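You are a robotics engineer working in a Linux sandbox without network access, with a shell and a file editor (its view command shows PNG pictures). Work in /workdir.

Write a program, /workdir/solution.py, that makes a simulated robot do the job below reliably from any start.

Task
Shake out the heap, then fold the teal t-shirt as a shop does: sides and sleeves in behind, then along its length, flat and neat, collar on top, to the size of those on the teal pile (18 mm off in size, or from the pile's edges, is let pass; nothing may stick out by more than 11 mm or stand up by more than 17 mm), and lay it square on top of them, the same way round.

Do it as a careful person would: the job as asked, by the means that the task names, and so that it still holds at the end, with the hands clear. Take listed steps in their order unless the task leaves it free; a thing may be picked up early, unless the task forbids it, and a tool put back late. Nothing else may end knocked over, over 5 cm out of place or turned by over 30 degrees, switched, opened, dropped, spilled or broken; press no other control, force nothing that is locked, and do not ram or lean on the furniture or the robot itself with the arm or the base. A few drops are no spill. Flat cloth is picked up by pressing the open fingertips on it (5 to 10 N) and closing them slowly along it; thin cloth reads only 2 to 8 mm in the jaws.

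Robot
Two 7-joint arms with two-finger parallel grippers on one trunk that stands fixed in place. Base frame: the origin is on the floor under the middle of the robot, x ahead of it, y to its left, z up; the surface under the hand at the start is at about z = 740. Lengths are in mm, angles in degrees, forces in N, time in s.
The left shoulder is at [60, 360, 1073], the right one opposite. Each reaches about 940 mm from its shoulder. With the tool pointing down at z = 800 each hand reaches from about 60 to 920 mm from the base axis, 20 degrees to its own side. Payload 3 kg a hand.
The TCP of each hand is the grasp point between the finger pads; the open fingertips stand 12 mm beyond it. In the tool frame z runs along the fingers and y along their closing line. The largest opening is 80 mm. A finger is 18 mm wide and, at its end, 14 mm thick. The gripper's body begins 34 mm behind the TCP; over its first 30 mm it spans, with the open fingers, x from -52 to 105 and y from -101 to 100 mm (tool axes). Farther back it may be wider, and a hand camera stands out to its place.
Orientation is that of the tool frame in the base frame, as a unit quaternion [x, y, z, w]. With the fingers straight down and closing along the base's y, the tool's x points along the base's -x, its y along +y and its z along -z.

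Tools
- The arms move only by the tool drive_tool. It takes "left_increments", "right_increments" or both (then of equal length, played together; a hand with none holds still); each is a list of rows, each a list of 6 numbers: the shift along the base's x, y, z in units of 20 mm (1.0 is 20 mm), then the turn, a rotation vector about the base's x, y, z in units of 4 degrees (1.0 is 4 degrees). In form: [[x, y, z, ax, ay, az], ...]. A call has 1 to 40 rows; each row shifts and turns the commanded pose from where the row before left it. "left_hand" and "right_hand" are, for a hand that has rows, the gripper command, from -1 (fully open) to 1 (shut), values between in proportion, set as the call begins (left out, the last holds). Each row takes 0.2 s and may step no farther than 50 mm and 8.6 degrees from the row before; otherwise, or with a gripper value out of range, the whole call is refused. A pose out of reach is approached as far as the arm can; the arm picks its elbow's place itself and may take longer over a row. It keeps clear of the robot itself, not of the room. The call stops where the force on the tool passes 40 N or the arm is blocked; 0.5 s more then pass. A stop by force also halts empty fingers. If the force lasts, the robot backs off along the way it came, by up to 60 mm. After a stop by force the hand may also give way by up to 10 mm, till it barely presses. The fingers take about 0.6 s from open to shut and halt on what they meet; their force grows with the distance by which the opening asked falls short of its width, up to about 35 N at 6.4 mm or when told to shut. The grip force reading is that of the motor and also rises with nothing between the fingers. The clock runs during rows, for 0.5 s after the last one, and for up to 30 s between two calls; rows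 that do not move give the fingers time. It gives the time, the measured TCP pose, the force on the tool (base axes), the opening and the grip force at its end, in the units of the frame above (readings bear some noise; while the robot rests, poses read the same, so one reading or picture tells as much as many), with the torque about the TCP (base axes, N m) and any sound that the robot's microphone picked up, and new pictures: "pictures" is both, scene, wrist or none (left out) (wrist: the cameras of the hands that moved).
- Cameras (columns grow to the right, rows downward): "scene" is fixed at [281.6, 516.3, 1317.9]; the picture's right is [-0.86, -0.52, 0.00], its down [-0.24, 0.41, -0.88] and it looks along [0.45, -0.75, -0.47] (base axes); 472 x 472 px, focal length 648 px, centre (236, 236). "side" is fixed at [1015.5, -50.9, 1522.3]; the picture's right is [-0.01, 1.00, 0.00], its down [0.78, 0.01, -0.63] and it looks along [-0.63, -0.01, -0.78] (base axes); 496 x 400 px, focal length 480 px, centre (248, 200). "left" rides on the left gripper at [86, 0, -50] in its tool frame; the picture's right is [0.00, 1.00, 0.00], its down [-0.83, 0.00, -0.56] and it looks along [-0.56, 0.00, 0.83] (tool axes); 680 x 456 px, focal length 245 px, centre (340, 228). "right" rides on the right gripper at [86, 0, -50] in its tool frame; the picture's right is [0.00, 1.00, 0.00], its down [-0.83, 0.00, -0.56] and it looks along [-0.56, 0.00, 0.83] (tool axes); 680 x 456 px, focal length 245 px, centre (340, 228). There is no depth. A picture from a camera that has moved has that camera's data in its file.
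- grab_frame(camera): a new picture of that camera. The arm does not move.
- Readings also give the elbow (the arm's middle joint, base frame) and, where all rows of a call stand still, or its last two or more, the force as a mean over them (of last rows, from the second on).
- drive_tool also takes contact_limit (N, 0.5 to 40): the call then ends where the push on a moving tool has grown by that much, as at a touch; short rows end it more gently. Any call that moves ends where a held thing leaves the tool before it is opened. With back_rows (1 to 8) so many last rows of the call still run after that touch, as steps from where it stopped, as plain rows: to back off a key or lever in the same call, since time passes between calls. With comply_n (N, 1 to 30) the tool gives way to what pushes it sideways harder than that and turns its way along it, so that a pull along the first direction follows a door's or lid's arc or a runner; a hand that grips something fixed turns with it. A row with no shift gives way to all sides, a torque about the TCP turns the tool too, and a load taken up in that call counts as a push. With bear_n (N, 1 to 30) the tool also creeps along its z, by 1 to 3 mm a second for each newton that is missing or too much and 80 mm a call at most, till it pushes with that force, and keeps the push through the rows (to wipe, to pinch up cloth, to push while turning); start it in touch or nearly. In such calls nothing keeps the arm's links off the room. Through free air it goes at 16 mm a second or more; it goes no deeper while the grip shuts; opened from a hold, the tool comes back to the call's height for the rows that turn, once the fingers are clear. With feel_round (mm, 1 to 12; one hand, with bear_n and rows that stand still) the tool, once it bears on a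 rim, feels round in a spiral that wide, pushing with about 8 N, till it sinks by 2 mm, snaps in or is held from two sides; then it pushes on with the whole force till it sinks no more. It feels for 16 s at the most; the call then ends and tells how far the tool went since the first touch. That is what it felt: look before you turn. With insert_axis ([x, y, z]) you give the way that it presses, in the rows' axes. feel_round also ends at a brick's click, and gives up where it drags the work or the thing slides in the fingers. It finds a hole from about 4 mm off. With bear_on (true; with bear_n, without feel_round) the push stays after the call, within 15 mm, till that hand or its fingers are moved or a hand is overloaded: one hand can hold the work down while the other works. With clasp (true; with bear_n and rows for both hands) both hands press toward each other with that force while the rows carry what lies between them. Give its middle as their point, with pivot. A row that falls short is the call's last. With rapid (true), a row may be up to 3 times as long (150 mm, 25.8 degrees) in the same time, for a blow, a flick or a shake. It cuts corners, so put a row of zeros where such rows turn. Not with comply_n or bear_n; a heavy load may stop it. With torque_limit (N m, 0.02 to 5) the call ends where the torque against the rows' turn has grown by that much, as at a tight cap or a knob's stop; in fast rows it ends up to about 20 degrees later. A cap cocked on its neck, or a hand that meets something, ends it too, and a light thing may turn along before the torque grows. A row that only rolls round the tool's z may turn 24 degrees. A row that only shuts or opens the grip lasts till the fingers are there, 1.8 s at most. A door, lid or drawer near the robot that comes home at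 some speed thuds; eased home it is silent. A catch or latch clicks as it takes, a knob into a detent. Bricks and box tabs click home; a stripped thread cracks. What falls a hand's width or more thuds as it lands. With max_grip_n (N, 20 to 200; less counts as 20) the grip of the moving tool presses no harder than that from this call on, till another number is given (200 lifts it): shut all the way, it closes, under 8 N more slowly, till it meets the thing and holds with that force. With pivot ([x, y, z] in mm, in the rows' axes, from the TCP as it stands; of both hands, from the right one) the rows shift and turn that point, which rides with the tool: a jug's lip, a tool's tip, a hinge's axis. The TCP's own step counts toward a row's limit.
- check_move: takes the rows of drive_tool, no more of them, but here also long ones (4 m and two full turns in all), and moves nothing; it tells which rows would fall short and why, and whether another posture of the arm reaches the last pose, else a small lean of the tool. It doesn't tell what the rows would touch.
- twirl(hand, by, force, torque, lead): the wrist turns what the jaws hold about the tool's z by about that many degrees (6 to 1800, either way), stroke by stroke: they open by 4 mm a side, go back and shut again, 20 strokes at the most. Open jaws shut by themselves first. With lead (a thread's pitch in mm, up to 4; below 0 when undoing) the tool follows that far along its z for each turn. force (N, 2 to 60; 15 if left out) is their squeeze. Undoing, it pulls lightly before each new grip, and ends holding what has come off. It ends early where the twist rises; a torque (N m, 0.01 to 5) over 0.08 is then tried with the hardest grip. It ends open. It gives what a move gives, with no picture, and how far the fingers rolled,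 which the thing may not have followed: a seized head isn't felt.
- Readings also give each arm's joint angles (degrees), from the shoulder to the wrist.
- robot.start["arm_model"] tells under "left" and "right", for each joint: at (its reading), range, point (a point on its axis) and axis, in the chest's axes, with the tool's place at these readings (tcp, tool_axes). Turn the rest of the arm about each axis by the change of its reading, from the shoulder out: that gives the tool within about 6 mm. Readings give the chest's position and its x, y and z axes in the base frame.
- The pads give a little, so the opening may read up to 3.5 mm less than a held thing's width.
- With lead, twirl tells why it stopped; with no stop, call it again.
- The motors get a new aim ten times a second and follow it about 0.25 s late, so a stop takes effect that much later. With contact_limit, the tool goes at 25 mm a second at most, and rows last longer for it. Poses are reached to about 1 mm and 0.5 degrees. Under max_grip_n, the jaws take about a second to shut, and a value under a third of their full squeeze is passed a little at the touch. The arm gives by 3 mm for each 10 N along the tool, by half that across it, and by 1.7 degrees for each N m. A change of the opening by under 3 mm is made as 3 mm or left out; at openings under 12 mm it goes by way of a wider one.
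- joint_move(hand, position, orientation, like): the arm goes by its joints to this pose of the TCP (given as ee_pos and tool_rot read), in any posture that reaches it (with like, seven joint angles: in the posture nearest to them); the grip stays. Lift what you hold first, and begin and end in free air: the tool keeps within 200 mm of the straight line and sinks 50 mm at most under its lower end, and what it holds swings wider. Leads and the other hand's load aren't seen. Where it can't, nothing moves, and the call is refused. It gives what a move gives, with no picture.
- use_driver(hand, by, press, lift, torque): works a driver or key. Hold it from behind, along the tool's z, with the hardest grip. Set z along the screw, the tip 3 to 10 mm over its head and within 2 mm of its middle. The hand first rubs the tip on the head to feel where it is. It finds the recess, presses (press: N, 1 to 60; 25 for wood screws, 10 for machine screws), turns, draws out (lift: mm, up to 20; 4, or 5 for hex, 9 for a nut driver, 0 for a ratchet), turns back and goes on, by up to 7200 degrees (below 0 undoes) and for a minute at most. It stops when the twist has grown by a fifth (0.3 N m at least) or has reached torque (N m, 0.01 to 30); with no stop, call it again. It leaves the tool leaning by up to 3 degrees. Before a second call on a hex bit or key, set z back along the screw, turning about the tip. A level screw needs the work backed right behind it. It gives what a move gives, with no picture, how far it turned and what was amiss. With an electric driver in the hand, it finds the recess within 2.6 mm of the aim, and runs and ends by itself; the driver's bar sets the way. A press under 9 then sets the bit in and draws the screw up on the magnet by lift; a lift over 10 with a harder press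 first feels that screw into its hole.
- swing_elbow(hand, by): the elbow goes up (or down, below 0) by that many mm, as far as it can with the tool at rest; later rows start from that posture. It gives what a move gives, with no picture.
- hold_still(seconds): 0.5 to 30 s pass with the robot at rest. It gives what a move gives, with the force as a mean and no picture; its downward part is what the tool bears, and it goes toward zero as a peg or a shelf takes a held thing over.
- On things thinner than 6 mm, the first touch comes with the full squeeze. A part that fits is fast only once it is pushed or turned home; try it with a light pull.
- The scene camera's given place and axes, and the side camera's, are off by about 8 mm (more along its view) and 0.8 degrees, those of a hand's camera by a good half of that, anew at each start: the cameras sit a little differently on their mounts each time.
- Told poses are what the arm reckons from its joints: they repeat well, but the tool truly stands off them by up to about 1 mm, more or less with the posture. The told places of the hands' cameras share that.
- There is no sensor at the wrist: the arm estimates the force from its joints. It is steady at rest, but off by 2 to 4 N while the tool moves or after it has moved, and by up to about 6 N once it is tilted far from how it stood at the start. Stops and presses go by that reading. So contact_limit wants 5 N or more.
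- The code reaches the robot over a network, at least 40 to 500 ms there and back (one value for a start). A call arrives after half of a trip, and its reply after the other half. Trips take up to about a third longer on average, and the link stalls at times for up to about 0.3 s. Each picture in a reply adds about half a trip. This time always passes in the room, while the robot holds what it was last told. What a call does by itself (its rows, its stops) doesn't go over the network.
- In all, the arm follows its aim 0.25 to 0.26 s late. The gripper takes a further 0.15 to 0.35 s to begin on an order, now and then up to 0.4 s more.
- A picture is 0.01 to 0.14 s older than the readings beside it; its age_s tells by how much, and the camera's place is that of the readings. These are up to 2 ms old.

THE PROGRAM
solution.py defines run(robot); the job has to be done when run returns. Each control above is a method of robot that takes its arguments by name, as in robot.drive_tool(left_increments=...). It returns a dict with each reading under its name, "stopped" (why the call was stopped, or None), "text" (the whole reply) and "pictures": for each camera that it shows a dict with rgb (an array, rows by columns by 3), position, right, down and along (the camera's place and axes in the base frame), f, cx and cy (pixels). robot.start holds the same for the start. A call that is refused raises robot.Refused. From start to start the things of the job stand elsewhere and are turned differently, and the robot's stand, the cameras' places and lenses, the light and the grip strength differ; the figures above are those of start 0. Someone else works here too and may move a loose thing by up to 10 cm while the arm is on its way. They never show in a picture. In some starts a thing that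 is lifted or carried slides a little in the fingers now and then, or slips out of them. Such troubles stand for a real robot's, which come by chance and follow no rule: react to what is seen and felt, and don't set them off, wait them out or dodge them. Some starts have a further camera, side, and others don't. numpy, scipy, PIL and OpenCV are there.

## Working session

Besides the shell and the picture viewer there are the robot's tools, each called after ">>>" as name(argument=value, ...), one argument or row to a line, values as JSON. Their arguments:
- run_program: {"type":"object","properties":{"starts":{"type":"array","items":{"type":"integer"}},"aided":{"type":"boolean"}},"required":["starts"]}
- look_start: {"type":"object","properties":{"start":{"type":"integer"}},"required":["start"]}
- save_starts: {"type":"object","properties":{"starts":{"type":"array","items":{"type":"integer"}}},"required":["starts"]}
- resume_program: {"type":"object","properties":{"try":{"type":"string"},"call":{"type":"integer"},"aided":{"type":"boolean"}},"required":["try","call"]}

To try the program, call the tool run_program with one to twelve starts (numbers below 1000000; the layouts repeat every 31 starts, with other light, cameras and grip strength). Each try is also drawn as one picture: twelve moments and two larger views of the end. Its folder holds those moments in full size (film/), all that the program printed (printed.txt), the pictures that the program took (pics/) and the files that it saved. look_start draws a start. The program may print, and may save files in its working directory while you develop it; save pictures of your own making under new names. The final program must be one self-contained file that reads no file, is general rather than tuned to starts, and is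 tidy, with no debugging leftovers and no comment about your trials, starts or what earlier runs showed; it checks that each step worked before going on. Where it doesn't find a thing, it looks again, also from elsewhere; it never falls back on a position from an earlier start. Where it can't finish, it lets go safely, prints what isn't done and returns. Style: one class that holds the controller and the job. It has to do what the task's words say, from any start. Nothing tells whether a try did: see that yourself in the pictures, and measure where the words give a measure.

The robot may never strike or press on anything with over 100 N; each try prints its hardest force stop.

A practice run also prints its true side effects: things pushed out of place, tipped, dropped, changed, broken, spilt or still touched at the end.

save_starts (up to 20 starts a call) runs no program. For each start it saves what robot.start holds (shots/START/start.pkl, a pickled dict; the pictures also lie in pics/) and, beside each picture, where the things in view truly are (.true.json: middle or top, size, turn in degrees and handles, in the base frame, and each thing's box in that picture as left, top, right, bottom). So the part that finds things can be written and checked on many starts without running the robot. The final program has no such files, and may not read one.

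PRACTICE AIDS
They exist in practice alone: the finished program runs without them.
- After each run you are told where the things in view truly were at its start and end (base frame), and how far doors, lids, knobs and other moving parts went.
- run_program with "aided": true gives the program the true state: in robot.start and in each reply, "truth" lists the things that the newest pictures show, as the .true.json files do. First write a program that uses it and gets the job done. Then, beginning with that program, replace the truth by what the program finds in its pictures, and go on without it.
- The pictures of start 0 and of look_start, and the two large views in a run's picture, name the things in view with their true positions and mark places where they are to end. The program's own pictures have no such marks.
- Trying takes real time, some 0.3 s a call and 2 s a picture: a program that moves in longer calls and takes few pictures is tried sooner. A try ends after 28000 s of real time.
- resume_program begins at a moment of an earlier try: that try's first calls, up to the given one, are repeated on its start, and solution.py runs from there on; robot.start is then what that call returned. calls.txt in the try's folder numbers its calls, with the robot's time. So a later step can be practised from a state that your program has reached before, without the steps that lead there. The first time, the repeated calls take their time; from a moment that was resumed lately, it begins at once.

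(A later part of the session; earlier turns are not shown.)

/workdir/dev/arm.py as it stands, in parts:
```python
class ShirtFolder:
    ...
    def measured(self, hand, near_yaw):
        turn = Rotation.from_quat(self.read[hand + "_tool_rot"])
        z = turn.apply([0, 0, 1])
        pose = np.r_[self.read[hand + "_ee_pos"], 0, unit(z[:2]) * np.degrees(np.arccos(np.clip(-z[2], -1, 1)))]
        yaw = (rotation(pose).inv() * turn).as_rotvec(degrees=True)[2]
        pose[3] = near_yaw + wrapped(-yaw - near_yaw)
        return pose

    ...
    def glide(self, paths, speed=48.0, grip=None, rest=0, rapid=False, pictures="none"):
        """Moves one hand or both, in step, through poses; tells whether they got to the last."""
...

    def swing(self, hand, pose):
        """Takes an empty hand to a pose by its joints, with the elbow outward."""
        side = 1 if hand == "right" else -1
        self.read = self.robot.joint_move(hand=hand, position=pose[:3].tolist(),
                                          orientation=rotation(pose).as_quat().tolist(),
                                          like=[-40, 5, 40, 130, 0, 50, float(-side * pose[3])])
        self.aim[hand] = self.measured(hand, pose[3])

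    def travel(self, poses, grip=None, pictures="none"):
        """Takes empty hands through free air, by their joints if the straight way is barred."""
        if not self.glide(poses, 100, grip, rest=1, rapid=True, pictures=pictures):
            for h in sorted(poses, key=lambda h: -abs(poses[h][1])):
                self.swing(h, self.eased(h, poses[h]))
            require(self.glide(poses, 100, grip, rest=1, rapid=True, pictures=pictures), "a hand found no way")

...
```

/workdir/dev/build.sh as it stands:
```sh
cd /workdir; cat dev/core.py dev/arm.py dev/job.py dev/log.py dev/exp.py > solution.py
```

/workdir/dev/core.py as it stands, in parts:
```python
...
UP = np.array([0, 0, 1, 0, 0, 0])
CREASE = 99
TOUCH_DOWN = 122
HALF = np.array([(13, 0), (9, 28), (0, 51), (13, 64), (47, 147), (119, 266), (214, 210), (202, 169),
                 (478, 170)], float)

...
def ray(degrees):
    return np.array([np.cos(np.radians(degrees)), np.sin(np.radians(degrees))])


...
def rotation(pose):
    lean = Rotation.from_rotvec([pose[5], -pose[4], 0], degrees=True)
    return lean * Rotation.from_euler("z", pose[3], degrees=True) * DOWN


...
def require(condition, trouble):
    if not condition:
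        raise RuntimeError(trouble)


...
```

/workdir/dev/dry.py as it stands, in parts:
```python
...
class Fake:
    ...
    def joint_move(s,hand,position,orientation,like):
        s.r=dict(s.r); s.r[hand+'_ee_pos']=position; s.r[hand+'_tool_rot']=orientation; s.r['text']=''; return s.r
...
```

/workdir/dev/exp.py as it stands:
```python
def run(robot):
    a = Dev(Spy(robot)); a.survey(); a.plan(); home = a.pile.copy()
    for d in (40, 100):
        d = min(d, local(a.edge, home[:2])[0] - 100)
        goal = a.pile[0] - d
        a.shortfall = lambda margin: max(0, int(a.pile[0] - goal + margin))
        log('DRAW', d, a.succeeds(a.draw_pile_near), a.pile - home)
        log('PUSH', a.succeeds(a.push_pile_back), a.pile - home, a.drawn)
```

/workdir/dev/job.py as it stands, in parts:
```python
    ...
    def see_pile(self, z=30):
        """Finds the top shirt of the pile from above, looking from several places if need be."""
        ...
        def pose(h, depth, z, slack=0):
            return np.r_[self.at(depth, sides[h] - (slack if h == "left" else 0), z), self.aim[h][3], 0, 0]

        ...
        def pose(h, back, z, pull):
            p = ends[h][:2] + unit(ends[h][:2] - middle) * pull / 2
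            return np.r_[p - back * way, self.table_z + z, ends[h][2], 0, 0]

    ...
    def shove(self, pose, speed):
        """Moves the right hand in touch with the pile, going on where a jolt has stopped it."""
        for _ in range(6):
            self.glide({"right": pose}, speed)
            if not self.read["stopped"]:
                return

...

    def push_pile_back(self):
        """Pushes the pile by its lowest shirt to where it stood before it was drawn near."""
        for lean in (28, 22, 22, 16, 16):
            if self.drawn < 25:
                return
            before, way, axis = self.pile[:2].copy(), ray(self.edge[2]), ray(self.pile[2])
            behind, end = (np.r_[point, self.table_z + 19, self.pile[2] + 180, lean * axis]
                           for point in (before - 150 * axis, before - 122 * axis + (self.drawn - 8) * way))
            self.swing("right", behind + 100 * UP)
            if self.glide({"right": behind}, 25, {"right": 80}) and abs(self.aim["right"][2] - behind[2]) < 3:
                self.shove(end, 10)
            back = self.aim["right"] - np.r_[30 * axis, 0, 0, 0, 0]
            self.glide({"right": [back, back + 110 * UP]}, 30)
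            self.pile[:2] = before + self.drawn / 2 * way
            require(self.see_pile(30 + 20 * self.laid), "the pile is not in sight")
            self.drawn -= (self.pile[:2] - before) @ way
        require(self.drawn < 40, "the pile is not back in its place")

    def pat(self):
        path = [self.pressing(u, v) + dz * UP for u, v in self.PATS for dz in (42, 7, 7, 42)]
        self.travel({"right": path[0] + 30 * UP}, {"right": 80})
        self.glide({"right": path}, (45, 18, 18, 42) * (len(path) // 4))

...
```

```bash
cd /workdir; python3 - <<'E'
s=open('dev/arm.py').read()
old=s[s.index('    def swing('):s.index('    def travel(')]
new='''    def swing(self, hand, pose, like=None):
        """Takes an empty hand to a pose by its joints, with the elbow outward unless a posture is given."""
        side = 1 if hand == "right" else -1
        self.read = self.robot.joint_move(hand=hand, position=pose[:3].tolist(),
                                          orientation=rotation(pose).as_quat().tolist(),
                                          like=like or [-40, 5, 40, 130, 0, 50, float(-side * pose[3])])
        self.aim[hand] = self.measured(hand, pose[3])

'''
open('dev/arm.py','w').write(s.replace(old,new))
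s=open('dev/job.py').read()
old=s[s.index('    def push_pile_back('):s.index('    def pat(')]
new='''    def push_pile_back(self):
        """Pushes the pile by its lowest shirt to where it stood before it was drawn near."""
        for lean, like in itertools.product((28, 22, 16), (None, WRIST_OVER)):
            if self.drawn < 25:
                return
            before, way, axis = self.pile[:2].copy(), ray(self.edge[2]), ray(self.pile[2])
            behind, end = (np.r_[point, self.table_z + 19, self.pile[2] + 180, lean * axis]
                           for point in (before - 150 * axis, before - 122 * axis + (self.drawn - 8) * way))
            try:
                self.swing("right", behind + 100 * UP, like)
            except self.robot.Refused:
                continue
            if self.glide({"right": behind}, 25, {"right": 80}) and abs(self.aim["right"][2] - behind[2]) < 3:
                self.shove(end, 10)
            back = self.aim["right"] - np.r_[30 * axis, 0, 0, 0, 0]
            self.glide({"right": [back, back + 110 * UP]}, 30)
            self.pile[:2] = before + self.drawn / 2 * way
            require(self.see_pile(30 + 20 * self.laid), "the pile is not in sight")
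            self.drawn -= (self.pile[:2] - before) @ way
        require(self.drawn < 40, "the pile is not back in its place")

'''
open('dev/job.py','w').write(s.replace(old,new))
s=open('dev/core.py').read()
s=s.replace("TOUCH_DOWN = 122\n","TOUCH_DOWN = 122\nWRIST_OVER = [-35, 30, 25, 138, -125, 10, -65]\n")
open('dev/core.py','w').write(s)
E
sh dev/build.sh; tail -n 30 runs/040_start6/log.txt | cut -c1-220
```

```text
#43 look/see_pile r2 t=84.8 (1.0/2) l:[500, 400, 1021] F[1, 0, 0] w79.9 r:[440, -385, 1123] F[0, 1, 0] w79.9
      C [570, 42, 755] [615, -171, 753] [749, -125, 746] [663, 30, 749] [217, 141]
      T [572, -35, 742] [628, -95, 745] [617, -151, 741] [606, 29, 741] n [737, -112, 749] 0.18 828.0 
PILE True (array([ 450.5, -384. ,  -10.4]), [226, 199]) drawn 132 [([452, -383], -98.0), ([463, -387], -101.0)]
#44 swing/push_pile_back joint_move 
#45 push_pile_back/succeeds r6 t=92.6 (3.8/2) r:[302, -357, 760] F[1, -2, 0] w79.9
     ! stopped in row 6 (right hand): the force on the tool passed its limit at 40 N (the readings are from after the stop); the commanded pose is now the measured one
#46 shove/push_pile_back r16 t=95.3 (2.7/3) r:[392, -360, 760] F[0, 0, -1] w79.9
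     ! right hand out of reach, approached as far as the arm can: row 10 (row 10: joint 1 at its end (1 is at the shoulder); short by 6.0 mm and 2.0 degrees)
#47 push_pile_back/succeeds r5 t=97.0 (1.7/1) r:[361, -355, 852] F[0, -1, 1] w79.9
     ! right hand out of reach, approached as far as the arm can: row 5 (row 5: joint 5, 6 at its end (1 is at the shoulder); short by 18.0 mm and 0.0 degrees)
#48 look/see_pile r4 t=98.0 (1.0/1) l:[500, 400, 1021] F[0, -2, -1] w79.9 r:[365, -356, 863] F[0, -1, 0] w79.9
     ! right hand out of reach, approached as far as the arm can: row 1 (row 1: joint 5, 6 at its end (1 is at the shoulder); short by 83.0 mm and 9.0 degrees)
      C [570, 42, 755] [615, -171, 753] [749, -125, 746] [663, 30, 749] [217, 141]
      T [572, -35, 742] [628, -95, 745] [617, -151, 741] [606, 29, 741] n [737, -112, 749] 0.18 828.0 
#49 swing/look joint_move 
#50 swing/look joint_move 
#51 look/see_pile r2 t=105.2 (1.1/2) l:[500, 400, 1020] F[1, -2, -1] w79.9 r:[442, -385, 1122] F[0, 0, 0] w79.9
      C [570, 42, 755] [615, -171, 753] [749, -125, 746] [663, 30, 749] [217, 141]
      T [572, -35, 742] [628, -95, 745] [617, -151, 741] [606, 29, 741] n [737, -112, 749] 0.18 828.0 
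PILE True (array([ 517.3, -387.7,   -7.6]), [222, 199]) drawn 132 [([520, -387], -96.0), ([521, -391], -99.0)]
#52 swing/push_pile_back joint_move 
#53 push_pile_back/succeeds r5 t=109.3 (1.7/2) r:[369, -368, 759] F[1, -1, -1] w79.9
#54 shove/push_pile_back r9 t=111.7 (2.4/4) r:[455, -372, 759] F[-1, 1, 0] w79.9
#55 push_pile_back/succeeds r5 t=114.1 (2.4/3) r:[424, -368, 869] F[-1, 0, 0] w79.9
#56 look/see_pile r4 t=115.7 (1.6/2) l:[500, 400, 1021] F[0, -2, 0] w79.9 r:[476, -388, 1122] F[0, 1, -1] w79.9
      C [570, 42, 755] [615, -171, 753] [749, -125, 746] [663, 30, 749] [217, 141]
      T [572, -35, 742] [628, -95, 745] [617, -151, 741] [606, 29, 741] n [737, -112, 749] 0.18 828.0 
PILE True (array([ 582.2, -390.2,   -4.6]), [222, 198]) drawn 65 [([585, -390], -93.0), ([587, -391], -96.0)]
PUSH True [-1.82490148 -6.34665653  5.38523472] 0.4537280180770864
```

```bash
cd /workdir; sed -i 's/for d in (40, 100):/for d in (40, 85):/; s/\[0\] - 100)/[0] - 115)/' dev/exp.py; sh dev/build.sh; cat dev/exp.py
```

```text
def run(robot):
    a = Dev(Spy(robot)); a.survey(); a.plan(); home = a.pile.copy()
    for d in (40, 85):
        d = min(d, local(a.edge, home[:2])[0] - 115)
        goal = a.pile[0] - d
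        a.shortfall = lambda margin: max(0, int(a.pile[0] - goal + margin))
        log('DRAW', d, a.succeeds(a.draw_pile_near), a.pile - home)
        log('PUSH', a.succeeds(a.push_pile_back), a.pile - home, a.drawn)
```

>>> run_program(
  starts=[2,5,6,12,15,19,37,68,99,13,14,16],
  aided=true,
)

```text
start 2: the program ran to its end; ended at 93 s after 51 calls; force stops 4, the hardest at 40 N; side effects: none; picture: runs/041_start2/film.png
truly, at the start (base frame, mm): teal t-shirt middle [666.0, 5.0, 770.0], its own corners (two of the hem, then the upper outer ends) [[601.0, 53.0, 742.0], [645.0, -17.0, 745.0], [622.0, -70.0, 741.0], [648.0, 109.0, 741.0]], the middle of its top edge [748.0, -54.0, 749.0], 18% lying open; folded teal t-shirt middle [648.0, -283.0, 771.0], turned -81.0 degrees; folded teal t-shirt middle [660.0, -271.0, 750.0], turned -83.0 degrees
truly, at the end (base frame, mm): teal t-shirt middle [666.0, 5.0, 770.0], its own corners (two of the hem, then the upper outer ends) [[601.0, 53.0, 742.0], [645.0, -17.0, 745.0], [622.0, -70.0, 741.0], [648.0, 109.0, 741.0]], the middle of its top edge [748.0, -54.0, 749.0], 18% lying open; folded teal t-shirt middle [642.0, -272.0, 771.0], turned -81.0 degrees; folded teal t-shirt middle [654.0, -261.0, 750.0], turned -84.0 degrees

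start 5: the program ran to its end; ended at 61 s after 32 calls; force stops 2, the hardest at 40 N; side effects: none; picture: runs/041_start5/film.png
truly, at the start (base frame, mm): teal t-shirt middle [675.0, -41.0, 770.0], its own corners (two of the hem, then the upper outer ends) [[597.0, -21.0, 742.0], [665.0, -69.0, 745.0], [665.0, -126.0, 741.0], [619.0, 48.0, 741.0]], the middle of its top edge [775.0, -64.0, 749.0], 18% lying open; folded teal t-shirt middle [656.0, -280.0, 771.0], turned -100.0 degrees; folded teal t-shirt middle [665.0, -284.0, 750.0], turned -102.0 degrees
truly, at the end (base frame, mm): teal t-shirt middle [675.0, -41.0, 770.0], its own corners (two of the hem, then the upper outer ends) [[597.0, -21.0, 742.0], [665.0, -69.0, 745.0], [665.0, -126.0, 741.0], [619.0, 48.0, 741.0]], the middle of its top edge [775.0, -64.0, 749.0], 18% lying open; folded teal t-shirt middle [650.0, -288.0, 771.0], turned -95.0 degrees; folded teal t-shirt middle [659.0, -290.0, 750.0], turned -98.0 degrees

start 6: the program ran to its end; ended at 89 s after 47 calls; force stops 11, the hardest at 40 N; side effects: none; picture: runs/041_start6/film.png
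truly, at the start (base frame, mm): teal t-shirt middle [644.0, -69.0, 770.0], its own corners (two of the hem, then the upper outer ends) [[572.0, -35.0, 742.0], [628.0, -95.0, 745.0], [617.0, -151.0, 741.0], [606.0, 29.0, 741.0]], the middle of its top edge [737.0, -112.0, 749.0], 18% lying open; folded teal t-shirt middle [586.0, -384.0, 771.0], turned -98.0 degrees; folded teal t-shirt middle [596.0, -388.0, 750.0], turned -101.0 degrees
truly, at the end (base frame, mm): teal t-shirt middle [644.0, -69.0, 770.0], its own corners (two of the hem, then the upper outer ends) [[572.0, -35.0, 742.0], [628.0, -95.0, 745.0], [617.0, -151.0, 741.0], [606.0, 29.0, 741.0]], the middle of its top edge [737.0, -112.0, 749.0], 18% lying open; folded teal t-shirt middle [583.0, -387.0, 771.0], turned -94.0 degrees; folded teal t-shirt middle [589.0, -389.0, 750.0], turned -97.0 degrees

start 12: the program ran to its end; ended at 88 s after 40 calls; force stops 2, the hardest at 40 N; side effects: none; picture: runs/041_start12/film.png
truly, at the start (base frame, mm): teal t-shirt middle [683.0, -41.0, 770.0], its own corners (two of the hem, then the upper outer ends) [[614.0, 1.0, 742.0], [663.0, -66.0, 745.0], [646.0, -120.0, 741.0], [655.0, 60.0, 741.0]], the middle of its top edge [770.0, -94.0, 749.0], 18% lying open; folded teal t-shirt middle [612.0, -330.0, 771.0], turned -83.0 degrees; folded teal t-shirt middle [624.0, -320.0, 750.0], turned -86.0 degrees
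truly, at the end (base frame, mm): teal t-shirt middle [683.0, -41.0, 770.0], its own corners (two of the hem, then the upper outer ends) [[614.0, 1.0, 742.0], [663.0, -66.0, 745.0], [646.0, -120.0, 741.0], [655.0, 60.0, 741.0]], the middle of its top edge [770.0, -94.0, 749.0], 18% lying open; folded teal t-shirt middle [607.0, -323.0, 771.0], turned -83.0 degrees; folded teal t-shirt middle [618.0, -315.0, 750.0], turned -86.0 degrees

start 15: the program ran to its end; ended at 85 s after 39 calls; force stops 2, the hardest at 40 N; side effects: none; picture: runs/041_start15/film.png
truly, at the start (base frame, mm): teal t-shirt middle [546.0, -63.0, 770.0], its own corners (two of the hem, then the upper outer ends) [[474.0, -29.0, 742.0], [530.0, -89.0, 745.0], [519.0, -145.0, 741.0], [508.0, 35.0, 741.0]], the middle of its top edge [639.0, -105.0, 749.0], 17% lying open; folded teal t-shirt middle [582.0, -354.0, 771.0], turned -91.0 degrees; folded teal t-shirt middle [591.0, -352.0, 750.0], turned -94.0 degrees
truly, at the end (base frame, mm): teal t-shirt middle [546.0, -63.0, 770.0], its own corners (two of the hem, then the upper outer ends) [[474.0, -29.0, 742.0], [530.0, -89.0, 745.0], [519.0, -145.0, 741.0], [508.0, 35.0, 741.0]], the middle of its top edge [639.0, -105.0, 749.0], 17% lying open; folded teal t-shirt middle [580.0, -356.0, 771.0], turned -91.0 degrees; folded teal t-shirt middle [585.0, -356.0, 750.0], turned -94.0 degrees

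start 19: the program ran to its end; ended at 113 s after 51 calls; force stops 6, the hardest at 40 N; side effects: none; picture: runs/041_start19/film.png
truly, at the start (base frame, mm): teal t-shirt middle [673.0, -84.0, 770.0], its own corners (two of the hem, then the upper outer ends) [[597.0, -58.0, 742.0], [660.0, -112.0, 745.0], [655.0, -168.0, 741.0], [624.0, 9.0, 741.0]], the middle of its top edge [770.0, -115.0, 749.0], 18% lying open; folded teal t-shirt middle [592.0, -371.0, 771.0], turned -81.0 degrees; folded teal t-shirt middle [604.0, -359.0, 750.0], turned -84.0 degrees
truly, at the end (base frame, mm): teal t-shirt middle [673.0, -84.0, 770.0], its own corners (two of the hem, then the upper outer ends) [[597.0, -58.0, 742.0], [660.0, -112.0, 745.0], [655.0, -168.0, 741.0], [624.0, 9.0, 741.0]], the middle of its top edge [770.0, -115.0, 749.0], 18% lying open; folded teal t-shirt middle [587.0, -360.0, 771.0], turned -83.0 degrees; folded teal t-shirt middle [598.0, -351.0, 750.0], turned -86.0 degrees

start 37: the program ran to its end; ended at 96 s after 50 calls; force stops 7, the hardest at 40 N; side effects: none; picture: runs/041_start37/film.png
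truly, at the start (base frame, mm): teal t-shirt middle [644.0, -69.0, 770.0], its own corners (two of the hem, then the upper outer ends) [[572.0, -35.0, 742.0], [628.0, -95.0, 745.0], [617.0, -151.0, 741.0], [606.0, 29.0, 741.0]], the middle of its top edge [737.0, -112.0, 749.0], 18% lying open; folded teal t-shirt middle [586.0, -384.0, 771.0], turned -98.0 degrees; folded teal t-shirt middle [596.0, -388.0, 750.0], turned -101.0 degrees
truly, at the end (base frame, mm): teal t-shirt middle [644.0, -69.0, 770.0], its own corners (two of the hem, then the upper outer ends) [[572.0, -35.0, 742.0], [628.0, -95.0, 745.0], [617.0, -151.0, 741.0], [606.0, 29.0, 741.0]], the middle of its top edge [737.0, -112.0, 749.0], 18% lying open; folded teal t-shirt middle [583.0, -392.0, 771.0], turned -95.0 degrees; folded teal t-shirt middle [589.0, -397.0, 750.0], turned -99.0 degrees

start 68: the program ran to its end; ended at 104 s after 48 calls; force stops 5, the hardest at 40 N; side effects: none; picture: runs/041_start68/film.png
truly, at the start (base frame, mm): teal t-shirt middle [644.0, -69.0, 770.0], its own corners (two of the hem, then the upper outer ends) [[572.0, -34.0, 742.0], [628.0, -95.0, 745.0], [617.0, -151.0, 741.0], [606.0, 29.0, 741.0]], the middle of its top edge [737.0, -111.0, 749.0], 18% lying open; folded teal t-shirt middle [587.0, -383.0, 771.0], turned -98.0 degrees; folded teal t-shirt middle [596.0, -388.0, 750.0], turned -101.0 degrees
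truly, at the end (base frame, mm): teal t-shirt middle [644.0, -69.0, 770.0], its own corners (two of the hem, then the upper outer ends) [[572.0, -34.0, 742.0], [628.0, -95.0, 745.0], [617.0, -151.0, 741.0], [606.0, 29.0, 741.0]], the middle of its top edge [737.0, -111.0, 749.0], 18% lying open; folded teal t-shirt middle [583.0, -390.0, 771.0], turned -94.0 degrees; folded teal t-shirt middle [590.0, -392.0, 750.0], turned -97.0 degrees

start 99: the program ran to its end; ended at 72 s after 40 calls; force stops 3, the hardest at 40 N; side effects: none; picture: runs/041_start99/film.png
truly, at the start (base frame, mm): teal t-shirt middle [644.0, -69.0, 770.0], its own corners (two of the hem, then the upper outer ends) [[572.0, -35.0, 742.0], [628.0, -95.0, 745.0], [617.0, -151.0, 741.0], [606.0, 29.0, 741.0]], the middle of its top edge [737.0, -112.0, 749.0], 18% lying open; folded teal t-shirt middle [586.0, -384.0, 771.0], turned -98.0 degrees; folded teal t-shirt middle [596.0, -388.0, 750.0], turned -101.0 degrees
truly, at the end (base frame, mm): teal t-shirt middle [644.0, -69.0, 770.0], its own corners (two of the hem, then the upper outer ends) [[572.0, -35.0, 742.0], [628.0, -95.0, 745.0], [617.0, -151.0, 741.0], [606.0, 29.0, 741.0]], the middle of its top edge [737.0, -112.0, 749.0], 18% lying open; folded teal t-shirt middle [582.0, -391.0, 771.0], turned -94.0 degrees; folded teal t-shirt middle [589.0, -393.0, 750.0], turned -97.0 degrees

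start 13: the program ran to its end; ended at 88 s after 41 calls; force stops 0; side effects: none; picture: runs/041_start13/film.png
truly, at the start (base frame, mm): teal t-shirt middle [684.0, -28.0, 770.0], its own corners (two of the hem, then the upper outer ends) [[621.0, 22.0, 742.0], [662.0, -50.0, 745.0], [638.0, -102.0, 741.0], [669.0, 75.0, 741.0]], the middle of its top edge [764.0, -91.0, 749.0], 18% lying open; folded teal t-shirt middle [773.0, -313.0, 771.0], turned -98.0 degrees
truly, at the end (base frame, mm): teal t-shirt middle [684.0, -28.0, 770.0], its own corners (two of the hem, then the upper outer ends) [[621.0, 22.0, 742.0], [662.0, -50.0, 745.0], [638.0, -102.0, 741.0], [669.0, 75.0, 741.0]], the middle of its top edge [764.0, -91.0, 749.0], 18% lying open; folded teal t-shirt middle [767.0, -316.0, 771.0], turned -93.0 degrees; folded teal t-shirt middle [774.0, -315.0, 750.0], turned -96.0 degrees

start 14: the program ran to its end; ended at 105 s after 52 calls; force stops 3, the hardest at 40 N; side effects: none; picture: runs/041_start14/film.png
truly, at the start (base frame, mm): teal t-shirt middle [678.0, -37.0, 770.0], its own corners (two of the hem, then the upper outer ends) [[605.0, -5.0, 742.0], [663.0, -64.0, 745.0], [653.0, -120.0, 741.0], [638.0, 60.0, 741.0]], the middle of its top edge [772.0, -77.0, 749.0], 18% lying open; folded teal t-shirt middle [720.0, -341.0, 771.0], turned -89.0 degrees; folded teal t-shirt middle [728.0, -337.0, 750.0], turned -92.0 degrees
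truly, at the end (base frame, mm): teal t-shirt middle [678.0, -37.0, 770.0], its own corners (two of the hem, then the upper outer ends) [[605.0, -5.0, 742.0], [663.0, -64.0, 745.0], [653.0, -120.0, 741.0], [638.0, 60.0, 741.0]], the middle of its top edge [772.0, -77.0, 749.0], 18% lying open; folded teal t-shirt middle [715.0, -329.0, 771.0], turned -84.0 degrees; folded teal t-shirt middle [719.0, -319.0, 750.0], turned -86.0 degrees

start 16: the program ran to its end; ended at 66 s after 33 calls; force stops 0; side effects: none; picture: runs/041_start16/film.png
truly, at the start (base frame, mm): teal t-shirt middle [617.0, 8.0, 770.0], its own corners (two of the hem, then the upper outer ends) [[539.0, 27.0, 742.0], [607.0, -21.0, 745.0], [607.0, -77.0, 741.0], [560.0, 96.0, 741.0]], the middle of its top edge [717.0, -14.0, 749.0], 18% lying open; folded teal t-shirt middle [621.0, -215.0, 771.0], turned -93.0 degrees; folded teal t-shirt middle [630.0, -215.0, 750.0], turned -96.0 degrees
truly, at the end (base frame, mm): teal t-shirt middle [617.0, 8.0, 770.0], its own corners (two of the hem, then the upper outer ends) [[539.0, 27.0, 742.0], [607.0, -21.0, 745.0], [607.0, -77.0, 741.0], [560.0, 96.0, 741.0]], the middle of its top edge [717.0, -14.0, 749.0], 18% lying open; folded teal t-shirt middle [616.0, -211.0, 771.0], turned -90.0 degrees; folded teal t-shirt middle [624.0, -208.0, 750.0], turned -92.0 degrees
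```

```bash
cd /workdir; grep -n "bear_n" dev/*.py | cut -c1-220; grep -h -B1 "force on the tool" runs/041_start{6,19,37,68,99,2,5,14}/log.txt | grep '^#' | cut -c1-150
```

```text
dev/exp_033.py:14:        a.drive({'right': [[0] * 6] * 3 + [step] * 10 + [[0] * 6]}, bear_n=force)
dev/job.py:39:        if self.drive(still, shut, bear_n=force)["stopped"]:
dev/job_008.py:30:        self.drive({h: [[0] * 6] for h in poses}, {h: 0 for h in poses}, bear_n=force)
dev/job_010.py:32:        self.drive({h: [[0] * 6] for h in poses}, {h: 0 for h in poses}, bear_n=force)
dev/job_012.py:32:        self.drive({h: [[0] * 6] for h in poses}, {h: 0 for h in poses}, bear_n=force)
dev/job_013.py:32:        self.drive({h: [[0] * 6] for h in poses}, {h: 0 for h in poses}, bear_n=force)
dev/job_014.py:32:        self.drive({h: [[0] * 6] for h in poses}, {h: 0 for h in poses}, bear_n=force)
dev/job_029.py:39:        if self.drive(still, shut, bear_n=force)["stopped"]:
dev/job_034.py:39:        if self.drive(still, shut, bear_n=force)["stopped"]:
dev/job_034.py:397:            self.drive({"right": [[0] * 6] * 6}, bear_n=16)
dev/job_037.py:39:        if self.drive(still, shut, bear_n=force)["stopped"]:
dev/job_039.py:39:        if self.drive(still, shut, bear_n=force)["stopped"]:
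dev/lib.py:81:        s.grip(n=1,opts=dict(bear_n=force),**{h:1 for h in tg})
#21 shove/draw_pile_near r6 t=42.1 (1.8/3) r:[560, -385, 790] F[1, 0, 2] w79.9
#22 shove/draw_pile_near r4 t=43.6 (1.5/4) r:[560, -385, 789] F[-1, -1, 6] w79.9
#24 shove/draw_pile_near r15 t=48.5 (3.5/10) r:[492, -386, 789] F[0, 0, 6] w79.9
#25 shove/draw_pile_near r3 t=49.8 (1.3/3) r:[486, -385, 789] F[0, -1, 1] w79.9
#26 shove/draw_pile_near r3 t=51.5 (1.7/4) r:[481, -386, 789] F[-1, 0, 6] w79.9
#32 shove/draw_pile_near r6 t=62.4 (1.8/4) r:[493, -382, 790] F[1, -1, 4] w79.9
#33 shove/draw_pile_near r3 t=63.6 (1.2/4) r:[492, -382, 790] F[1, -1, 5] w79.9
#34 shove/draw_pile_near r3 t=64.8 (1.2/4) r:[492, -382, 789] F[1, 0, 3] w79.9
#35 shove/draw_pile_near r3 t=66.0 (1.2/3) r:[492, -383, 789] F[1, 0, 5] w79.9
#36 shove/draw_pile_near r3 t=67.2 (1.2/3) r:[492, -382, 788] F[0, -1, 3] w79.9
#37 shove/draw_pile_near r3 t=68.5 (1.3/2) r:[492, -382, 789] F[0, 0, 1] w79.9
#11 draw_pile_near/succeeds r3 t=25.0 (1.0/2) r:[529, -373, 790] F[-1, 1, 2] w79.7
#15 shove/draw_pile_near r6 t=32.8 (2.3/4) r:[544, -374, 789] F[-1, 0, 0] w80.0
#32 shove/draw_pile_near r15 t=71.6 (2.5/6) r:[532, -369, 789] F[0, 1, 3] w80.0
#38 shove/draw_pile_near r6 t=84.7 (2.1/3) r:[523, -369, 790] F[0, 1, 2] w80.0
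#39 shove/draw_pile_near r4 t=86.5 (1.8/3) r:[522, -369, 789] F[0, 0, 5] w80.0
#41 shove/draw_pile_near r7 t=90.2 (2.3/5) r:[496, -369, 789] F[-1, 1, 6] w80.0
#10 shove/draw_pile_near r9 t=20.4 (2.5/9) r:[533, -382, 789] F[-1, 0, 5] w80.0
#16 shove/draw_pile_near r6 t=31.4 (2.0/3) r:[540, -381, 790] F[1, 0, 4] w80.0
#29 shove/draw_pile_near r6 t=57.1 (2.0/4) r:[562, -383, 790] F[0, -2, 2] w80.0
#31 shove/draw_pile_near r15 t=60.1 (1.5/3) r:[553, -384, 789] F[0, 0, 5] w80.0
#37 shove/draw_pile_near r6 t=71.7 (2.0/4) r:[513, -386, 790] F[0, -1, 4] w80.0
#38 shove/draw_pile_near r3 t=73.1 (1.4/4) r:[513, -385, 789] F[0, 0, 6] w80.0
#40 shove/draw_pile_near r7 t=76.7 (2.2/4) r:[487, -384, 789] F[0, -2, 5] w80.0
#9 shove/draw_pile_near r6 t=21.4 (2.5/5) r:[570, -381, 789] F[0, -1, 4] w80.0
#11 shove/draw_pile_near r9 t=24.8 (1.9/6) r:[553, -380, 789] F[-3, 0, 6] w80.0
#30 shove/draw_pile_near r14 t=67.9 (2.3/5) r:[541, -384, 789] F[0, 0, 6] w80.0
#36 shove/draw_pile_near r6 t=80.3 (2.3/4) r:[515, -384, 789] F[-1, 0, 7] w80.0
#37 shove/draw_pile_near r3 t=82.0 (1.7/4) r:[515, -384, 789] F[0, 0, 6] w79.8
#10 shove/draw_pile_near r9 t=18.4 (2.3/5) r:[535, -382, 790] F[-2, 0, 7] w79.9
#16 shove/draw_pile_near r6 t=28.2 (1.8/2) r:[545, -382, 789] F[0, 1, 5] w79.9
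#29 shove/draw_pile_near r6 t=51.9 (1.9/4) r:[566, -385, 790] F[-1, 0, 3] w79.9
#10 shove/draw_pile_near r9 t=18.8 (1.4/2) r:[625, -286, 789] F[0, -1, 6] w79.9
#33 shove/draw_pile_near r16 t=64.0 (3.9/11) r:[543, -283, 789] F[-1, 2, 7] w79.9
#35 draw_pile_near/succeeds r3 t=66.1 (0.8/3) r:[538, -282, 790] F[1, -2, 4] w79.9
#40 shove/draw_pile_near r6 t=75.0 (2.3/5) r:[535, -283, 789] F[1, 1, 6] w79.9
#15 shove/push_pile_back r7 t=28.8 (2.0/3) r:[514, -255, 760] F[1, -2, -1] w79.9
#22 shove/draw_pile_near r6 t=40.0 (2.0/3) r:[634, -279, 790] F[-1, -2, 5] w79.9
#37 shove/draw_pile_near r6 t=74.2 (2.1/7) r:[622, -338, 789] F[-1, -1, 5] w79.9
#48 shove/push_pile_back r12 t=95.9 (2.9/4) r:[562, -341, 764] F[0, 0, 2] w79.9
#49 shove/push_pile_back r3 t=97.3 (1.4/2) r:[585, -340, 765] F[-2, -1, 2] w79.9
```

```bash
cd /workdir; cp dev/exp.py dev/exp_041.py; awk '/^class Forced/,0' runs/039_start13/solution.py; cat dev/dry.py
```

```text
class Forced(Dev):
    mode = 0
    def once(a, mode):
        if a.mode == mode: a.mode = 0; log('FORCED', mode); return True
    def fold_far_side(a):
        require(not a.once(2), 'forced')
        super().fold_far_side()
    def follow(a, steps, *x, **k):
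        if a.once(3):
            super().follow(steps[:3], *x, **k)
            a.drive({'left': [[0] * 6] * 3}, {'left': 40}); a.drive({'left': [[0] * 6] * 3}, {'left': 0})
            steps = steps[3:]
        super().follow(steps, *x, **k)
    def check_stack(a):
        super().check_stack()
        require(not a.once(4), 'forced')
    def shake_out(a):
        super().shake_out()
        if a.once(5): a.spread(-1); a.spread(-1); require(a.face_up, 'flip')
def run(robot):
    a = Forced(Spy(robot)); a.SCAN = True; a.TRIES = 5; a.mode = START // 31
    a.run()
"""Dry run with a fake robot and scripted cloth, to catch plain errors."""
import sys,os,pickle,inspect,numpy as np,cv2
from scipy.spatial.transform import Rotation as R
sys.path.insert(0,'/workdir')
n=int(sys.argv[1]) if len(sys.argv)>1 else 0
os.makedirs(f'/tmp/dry_start{n}',exist_ok=True); os.chdir(f'/tmp/dry_start{n}'); open('log.txt','w')
import solution as S
class Fake:
    class Refused(Exception): pass
    def __init__(s):
        s.start=pickle.load(open('/workdir/shots/0/start.pkl','rb')); s.r=dict(s.start); s.t=0
        s.w={h:80 for h in S.HANDS}
        rng=np.random.default_rng(0)
        s.base=np.clip(np.array([205,160,105])*(1+0.5*cv2.GaussianBlur(rng.normal(size=(1600,1600)),(0,0),3)[...,None]),0,255).astype('u1')
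        s.base[:,:450]=(120,120,125)
        s.set('heap')
    def set(s,k):
        right=False; frame=(660,-90,88) if right else (660,390,-88)
        im=s.base.copy(); px=lambda p:np.round(np.asarray(p)+[0,800]).astype('i4')
        f=np.array(frame,float); pile=np.array([664,-259,5.])
        def draw(f,poly,pr):
            cv2.fillPoly(im,[px(S.place(f,poly))],(60,130,135))
            if pr is not None: cv2.circle(im,tuple(int(a) for a in px(S.place(f,pr))),50,(225,220,215),-1)
        draw(pile,S.box(220,198),(-38,0))
        if k=='heap': draw(np.array([666,30,0.]),[(-90,-60),(60,-90),(100,40),(0,80),(-60,140)],None)
        if k=='line': draw(np.array([600,40,90.]),[(0,0),(100,-50),(450,0),(100,60)],None)
        if k=='diag': draw(np.array([700,-60,120.] if right else [779,262,216.]),np.vstack([S.HALF,[(119,-266),(47,-147),(0,-51)]]),(164,0))
        if k=='flat': draw(f,S.pattern(),(164,0))
        if k=='one': draw(f-[95,5,2],(S.pattern(None,99) if right else S.pattern(99)),(164,0))
        if k=='two': draw(f-[95,5,2],S.pattern(99,99),(164,0))
        if k=='packet': draw(np.array([600,270,86.] if right else [580,200,91.]),S.box(230,205),(-40,0))
        if k=='done': draw(pile,S.box(230,205),(-40,0))
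        s.im=im
    def pic(s,h):
        Rm=R.from_quat(s.r[h+'_tool_rot']); c=dict(position=np.array(s.r[h+'_ee_pos'])+Rm.apply([86,0,-50]),right=Rm.apply([0,1,0]),down=Rm.apply(S.unit([-.83,0,-.56])),along=Rm.apply(S.unit([-.56,0,.83])),f=245,cx=340,cy=228,age_s=0.05)
        u,v=np.meshgrid(np.arange(680),np.arange(456)); d=S.sight_lines(c,np.c_[u.ravel(),v.ravel()])
        p=c['position']+d*((750-c['position'][2])/np.minimum(d[:,2],-1e-3))[:,None]
        c['rgb']=cv2.remap(s.im,p[:,0].reshape(456,680).astype('f4'),(p[:,1]+800).reshape(456,680).astype('f4'),1); return c
    def drive_tool(s,**k):
        r=s.r=dict(s.r); names=[f.function for f in inspect.stack()]; pics={}; rows=0
        lens={len(k[h+'_increments']) for h in S.HANDS if h+'_increments' in k}; assert len(lens)==1 and 1<=max(lens)<=40,lens
        for h in S.HANDS:
            if h+'_increments' not in k: assert h+'_hand' not in k,'grip without rows'; continue
            for row in k[h+'_increments']:
                m=3 if k.get('rapid') else 1
                assert np.linalg.norm(row[:3])*20<=50*m and np.linalg.norm(row[3:])*4<=8.6*m,row
                r[h+'_ee_pos']=list(np.array(r[h+'_ee_pos'])+20*np.array(row[:3])); r[h+'_tool_rot']=list((R.from_rotvec(4*np.array(row[3:]),degrees=True)*R.from_quat(r[h+'_tool_rot'])).as_quat())
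                if r[h+'_ee_pos'][2]<749: print('LOW',names[2:6],r[h+'_ee_pos'])
            if h+'_hand' in k: r[h+'_width']=max(40*(1-k[h+'_hand']),3.0)
        s.t+=0.2*max(lens)+0.8
        for fn,st in (('lay_diagonal','diag'),('spread','flat'),('fold_near_side','one'),('fold_far_side','two'),('fold_onto_pile','done')):
            if 'let_go' in names and fn in names: s.set(st)
        if 'shake' in names and 'take_tail' in names and ('right_increments' not in k or 'left_increments' not in k): s.set('line')
        if k.get('pictures','none')!='none': pics={h:s.pic(h) for h in S.HANDS if h+'_increments' in k}
        r.update(pictures=pics,stopped=None,text='',time_s=round(s.t,1)); return r
    def grab_frame(s,camera): return dict(s.r,pictures={camera:s.pic(camera)})
    def joint_move(s,hand,position,orientation,like):
        s.r=dict(s.r); s.r[hand+'_ee_pos']=position; s.r[hand+'_tool_rot']=orientation; s.r['text']=''; return s.r
    def check_move(s,**k): return dict(text='fine')
    def hold_still(s,seconds): return dict(s.r,pictures={})
S.run(Fake())
```

```bash
cd /workdir; awk '/^class Forced/,0' runs/039_start13/solution.py | sed 's/a.TRIES = 5/a.TRIES = 6/' > dev/exp.py; cp dev/exp.py dev/exp_forced.py; sh dev/build.sh; python3 dev/dry.py 0 2>&1 | tail; grep -c . /tmp/dry_start0/log.txt; grep 'PRINT\|STACK' /tmp/dry_start0/log.txt
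```

```text
177
STACK [-105, -92] [102, 93] print [[-38, 1]]
```

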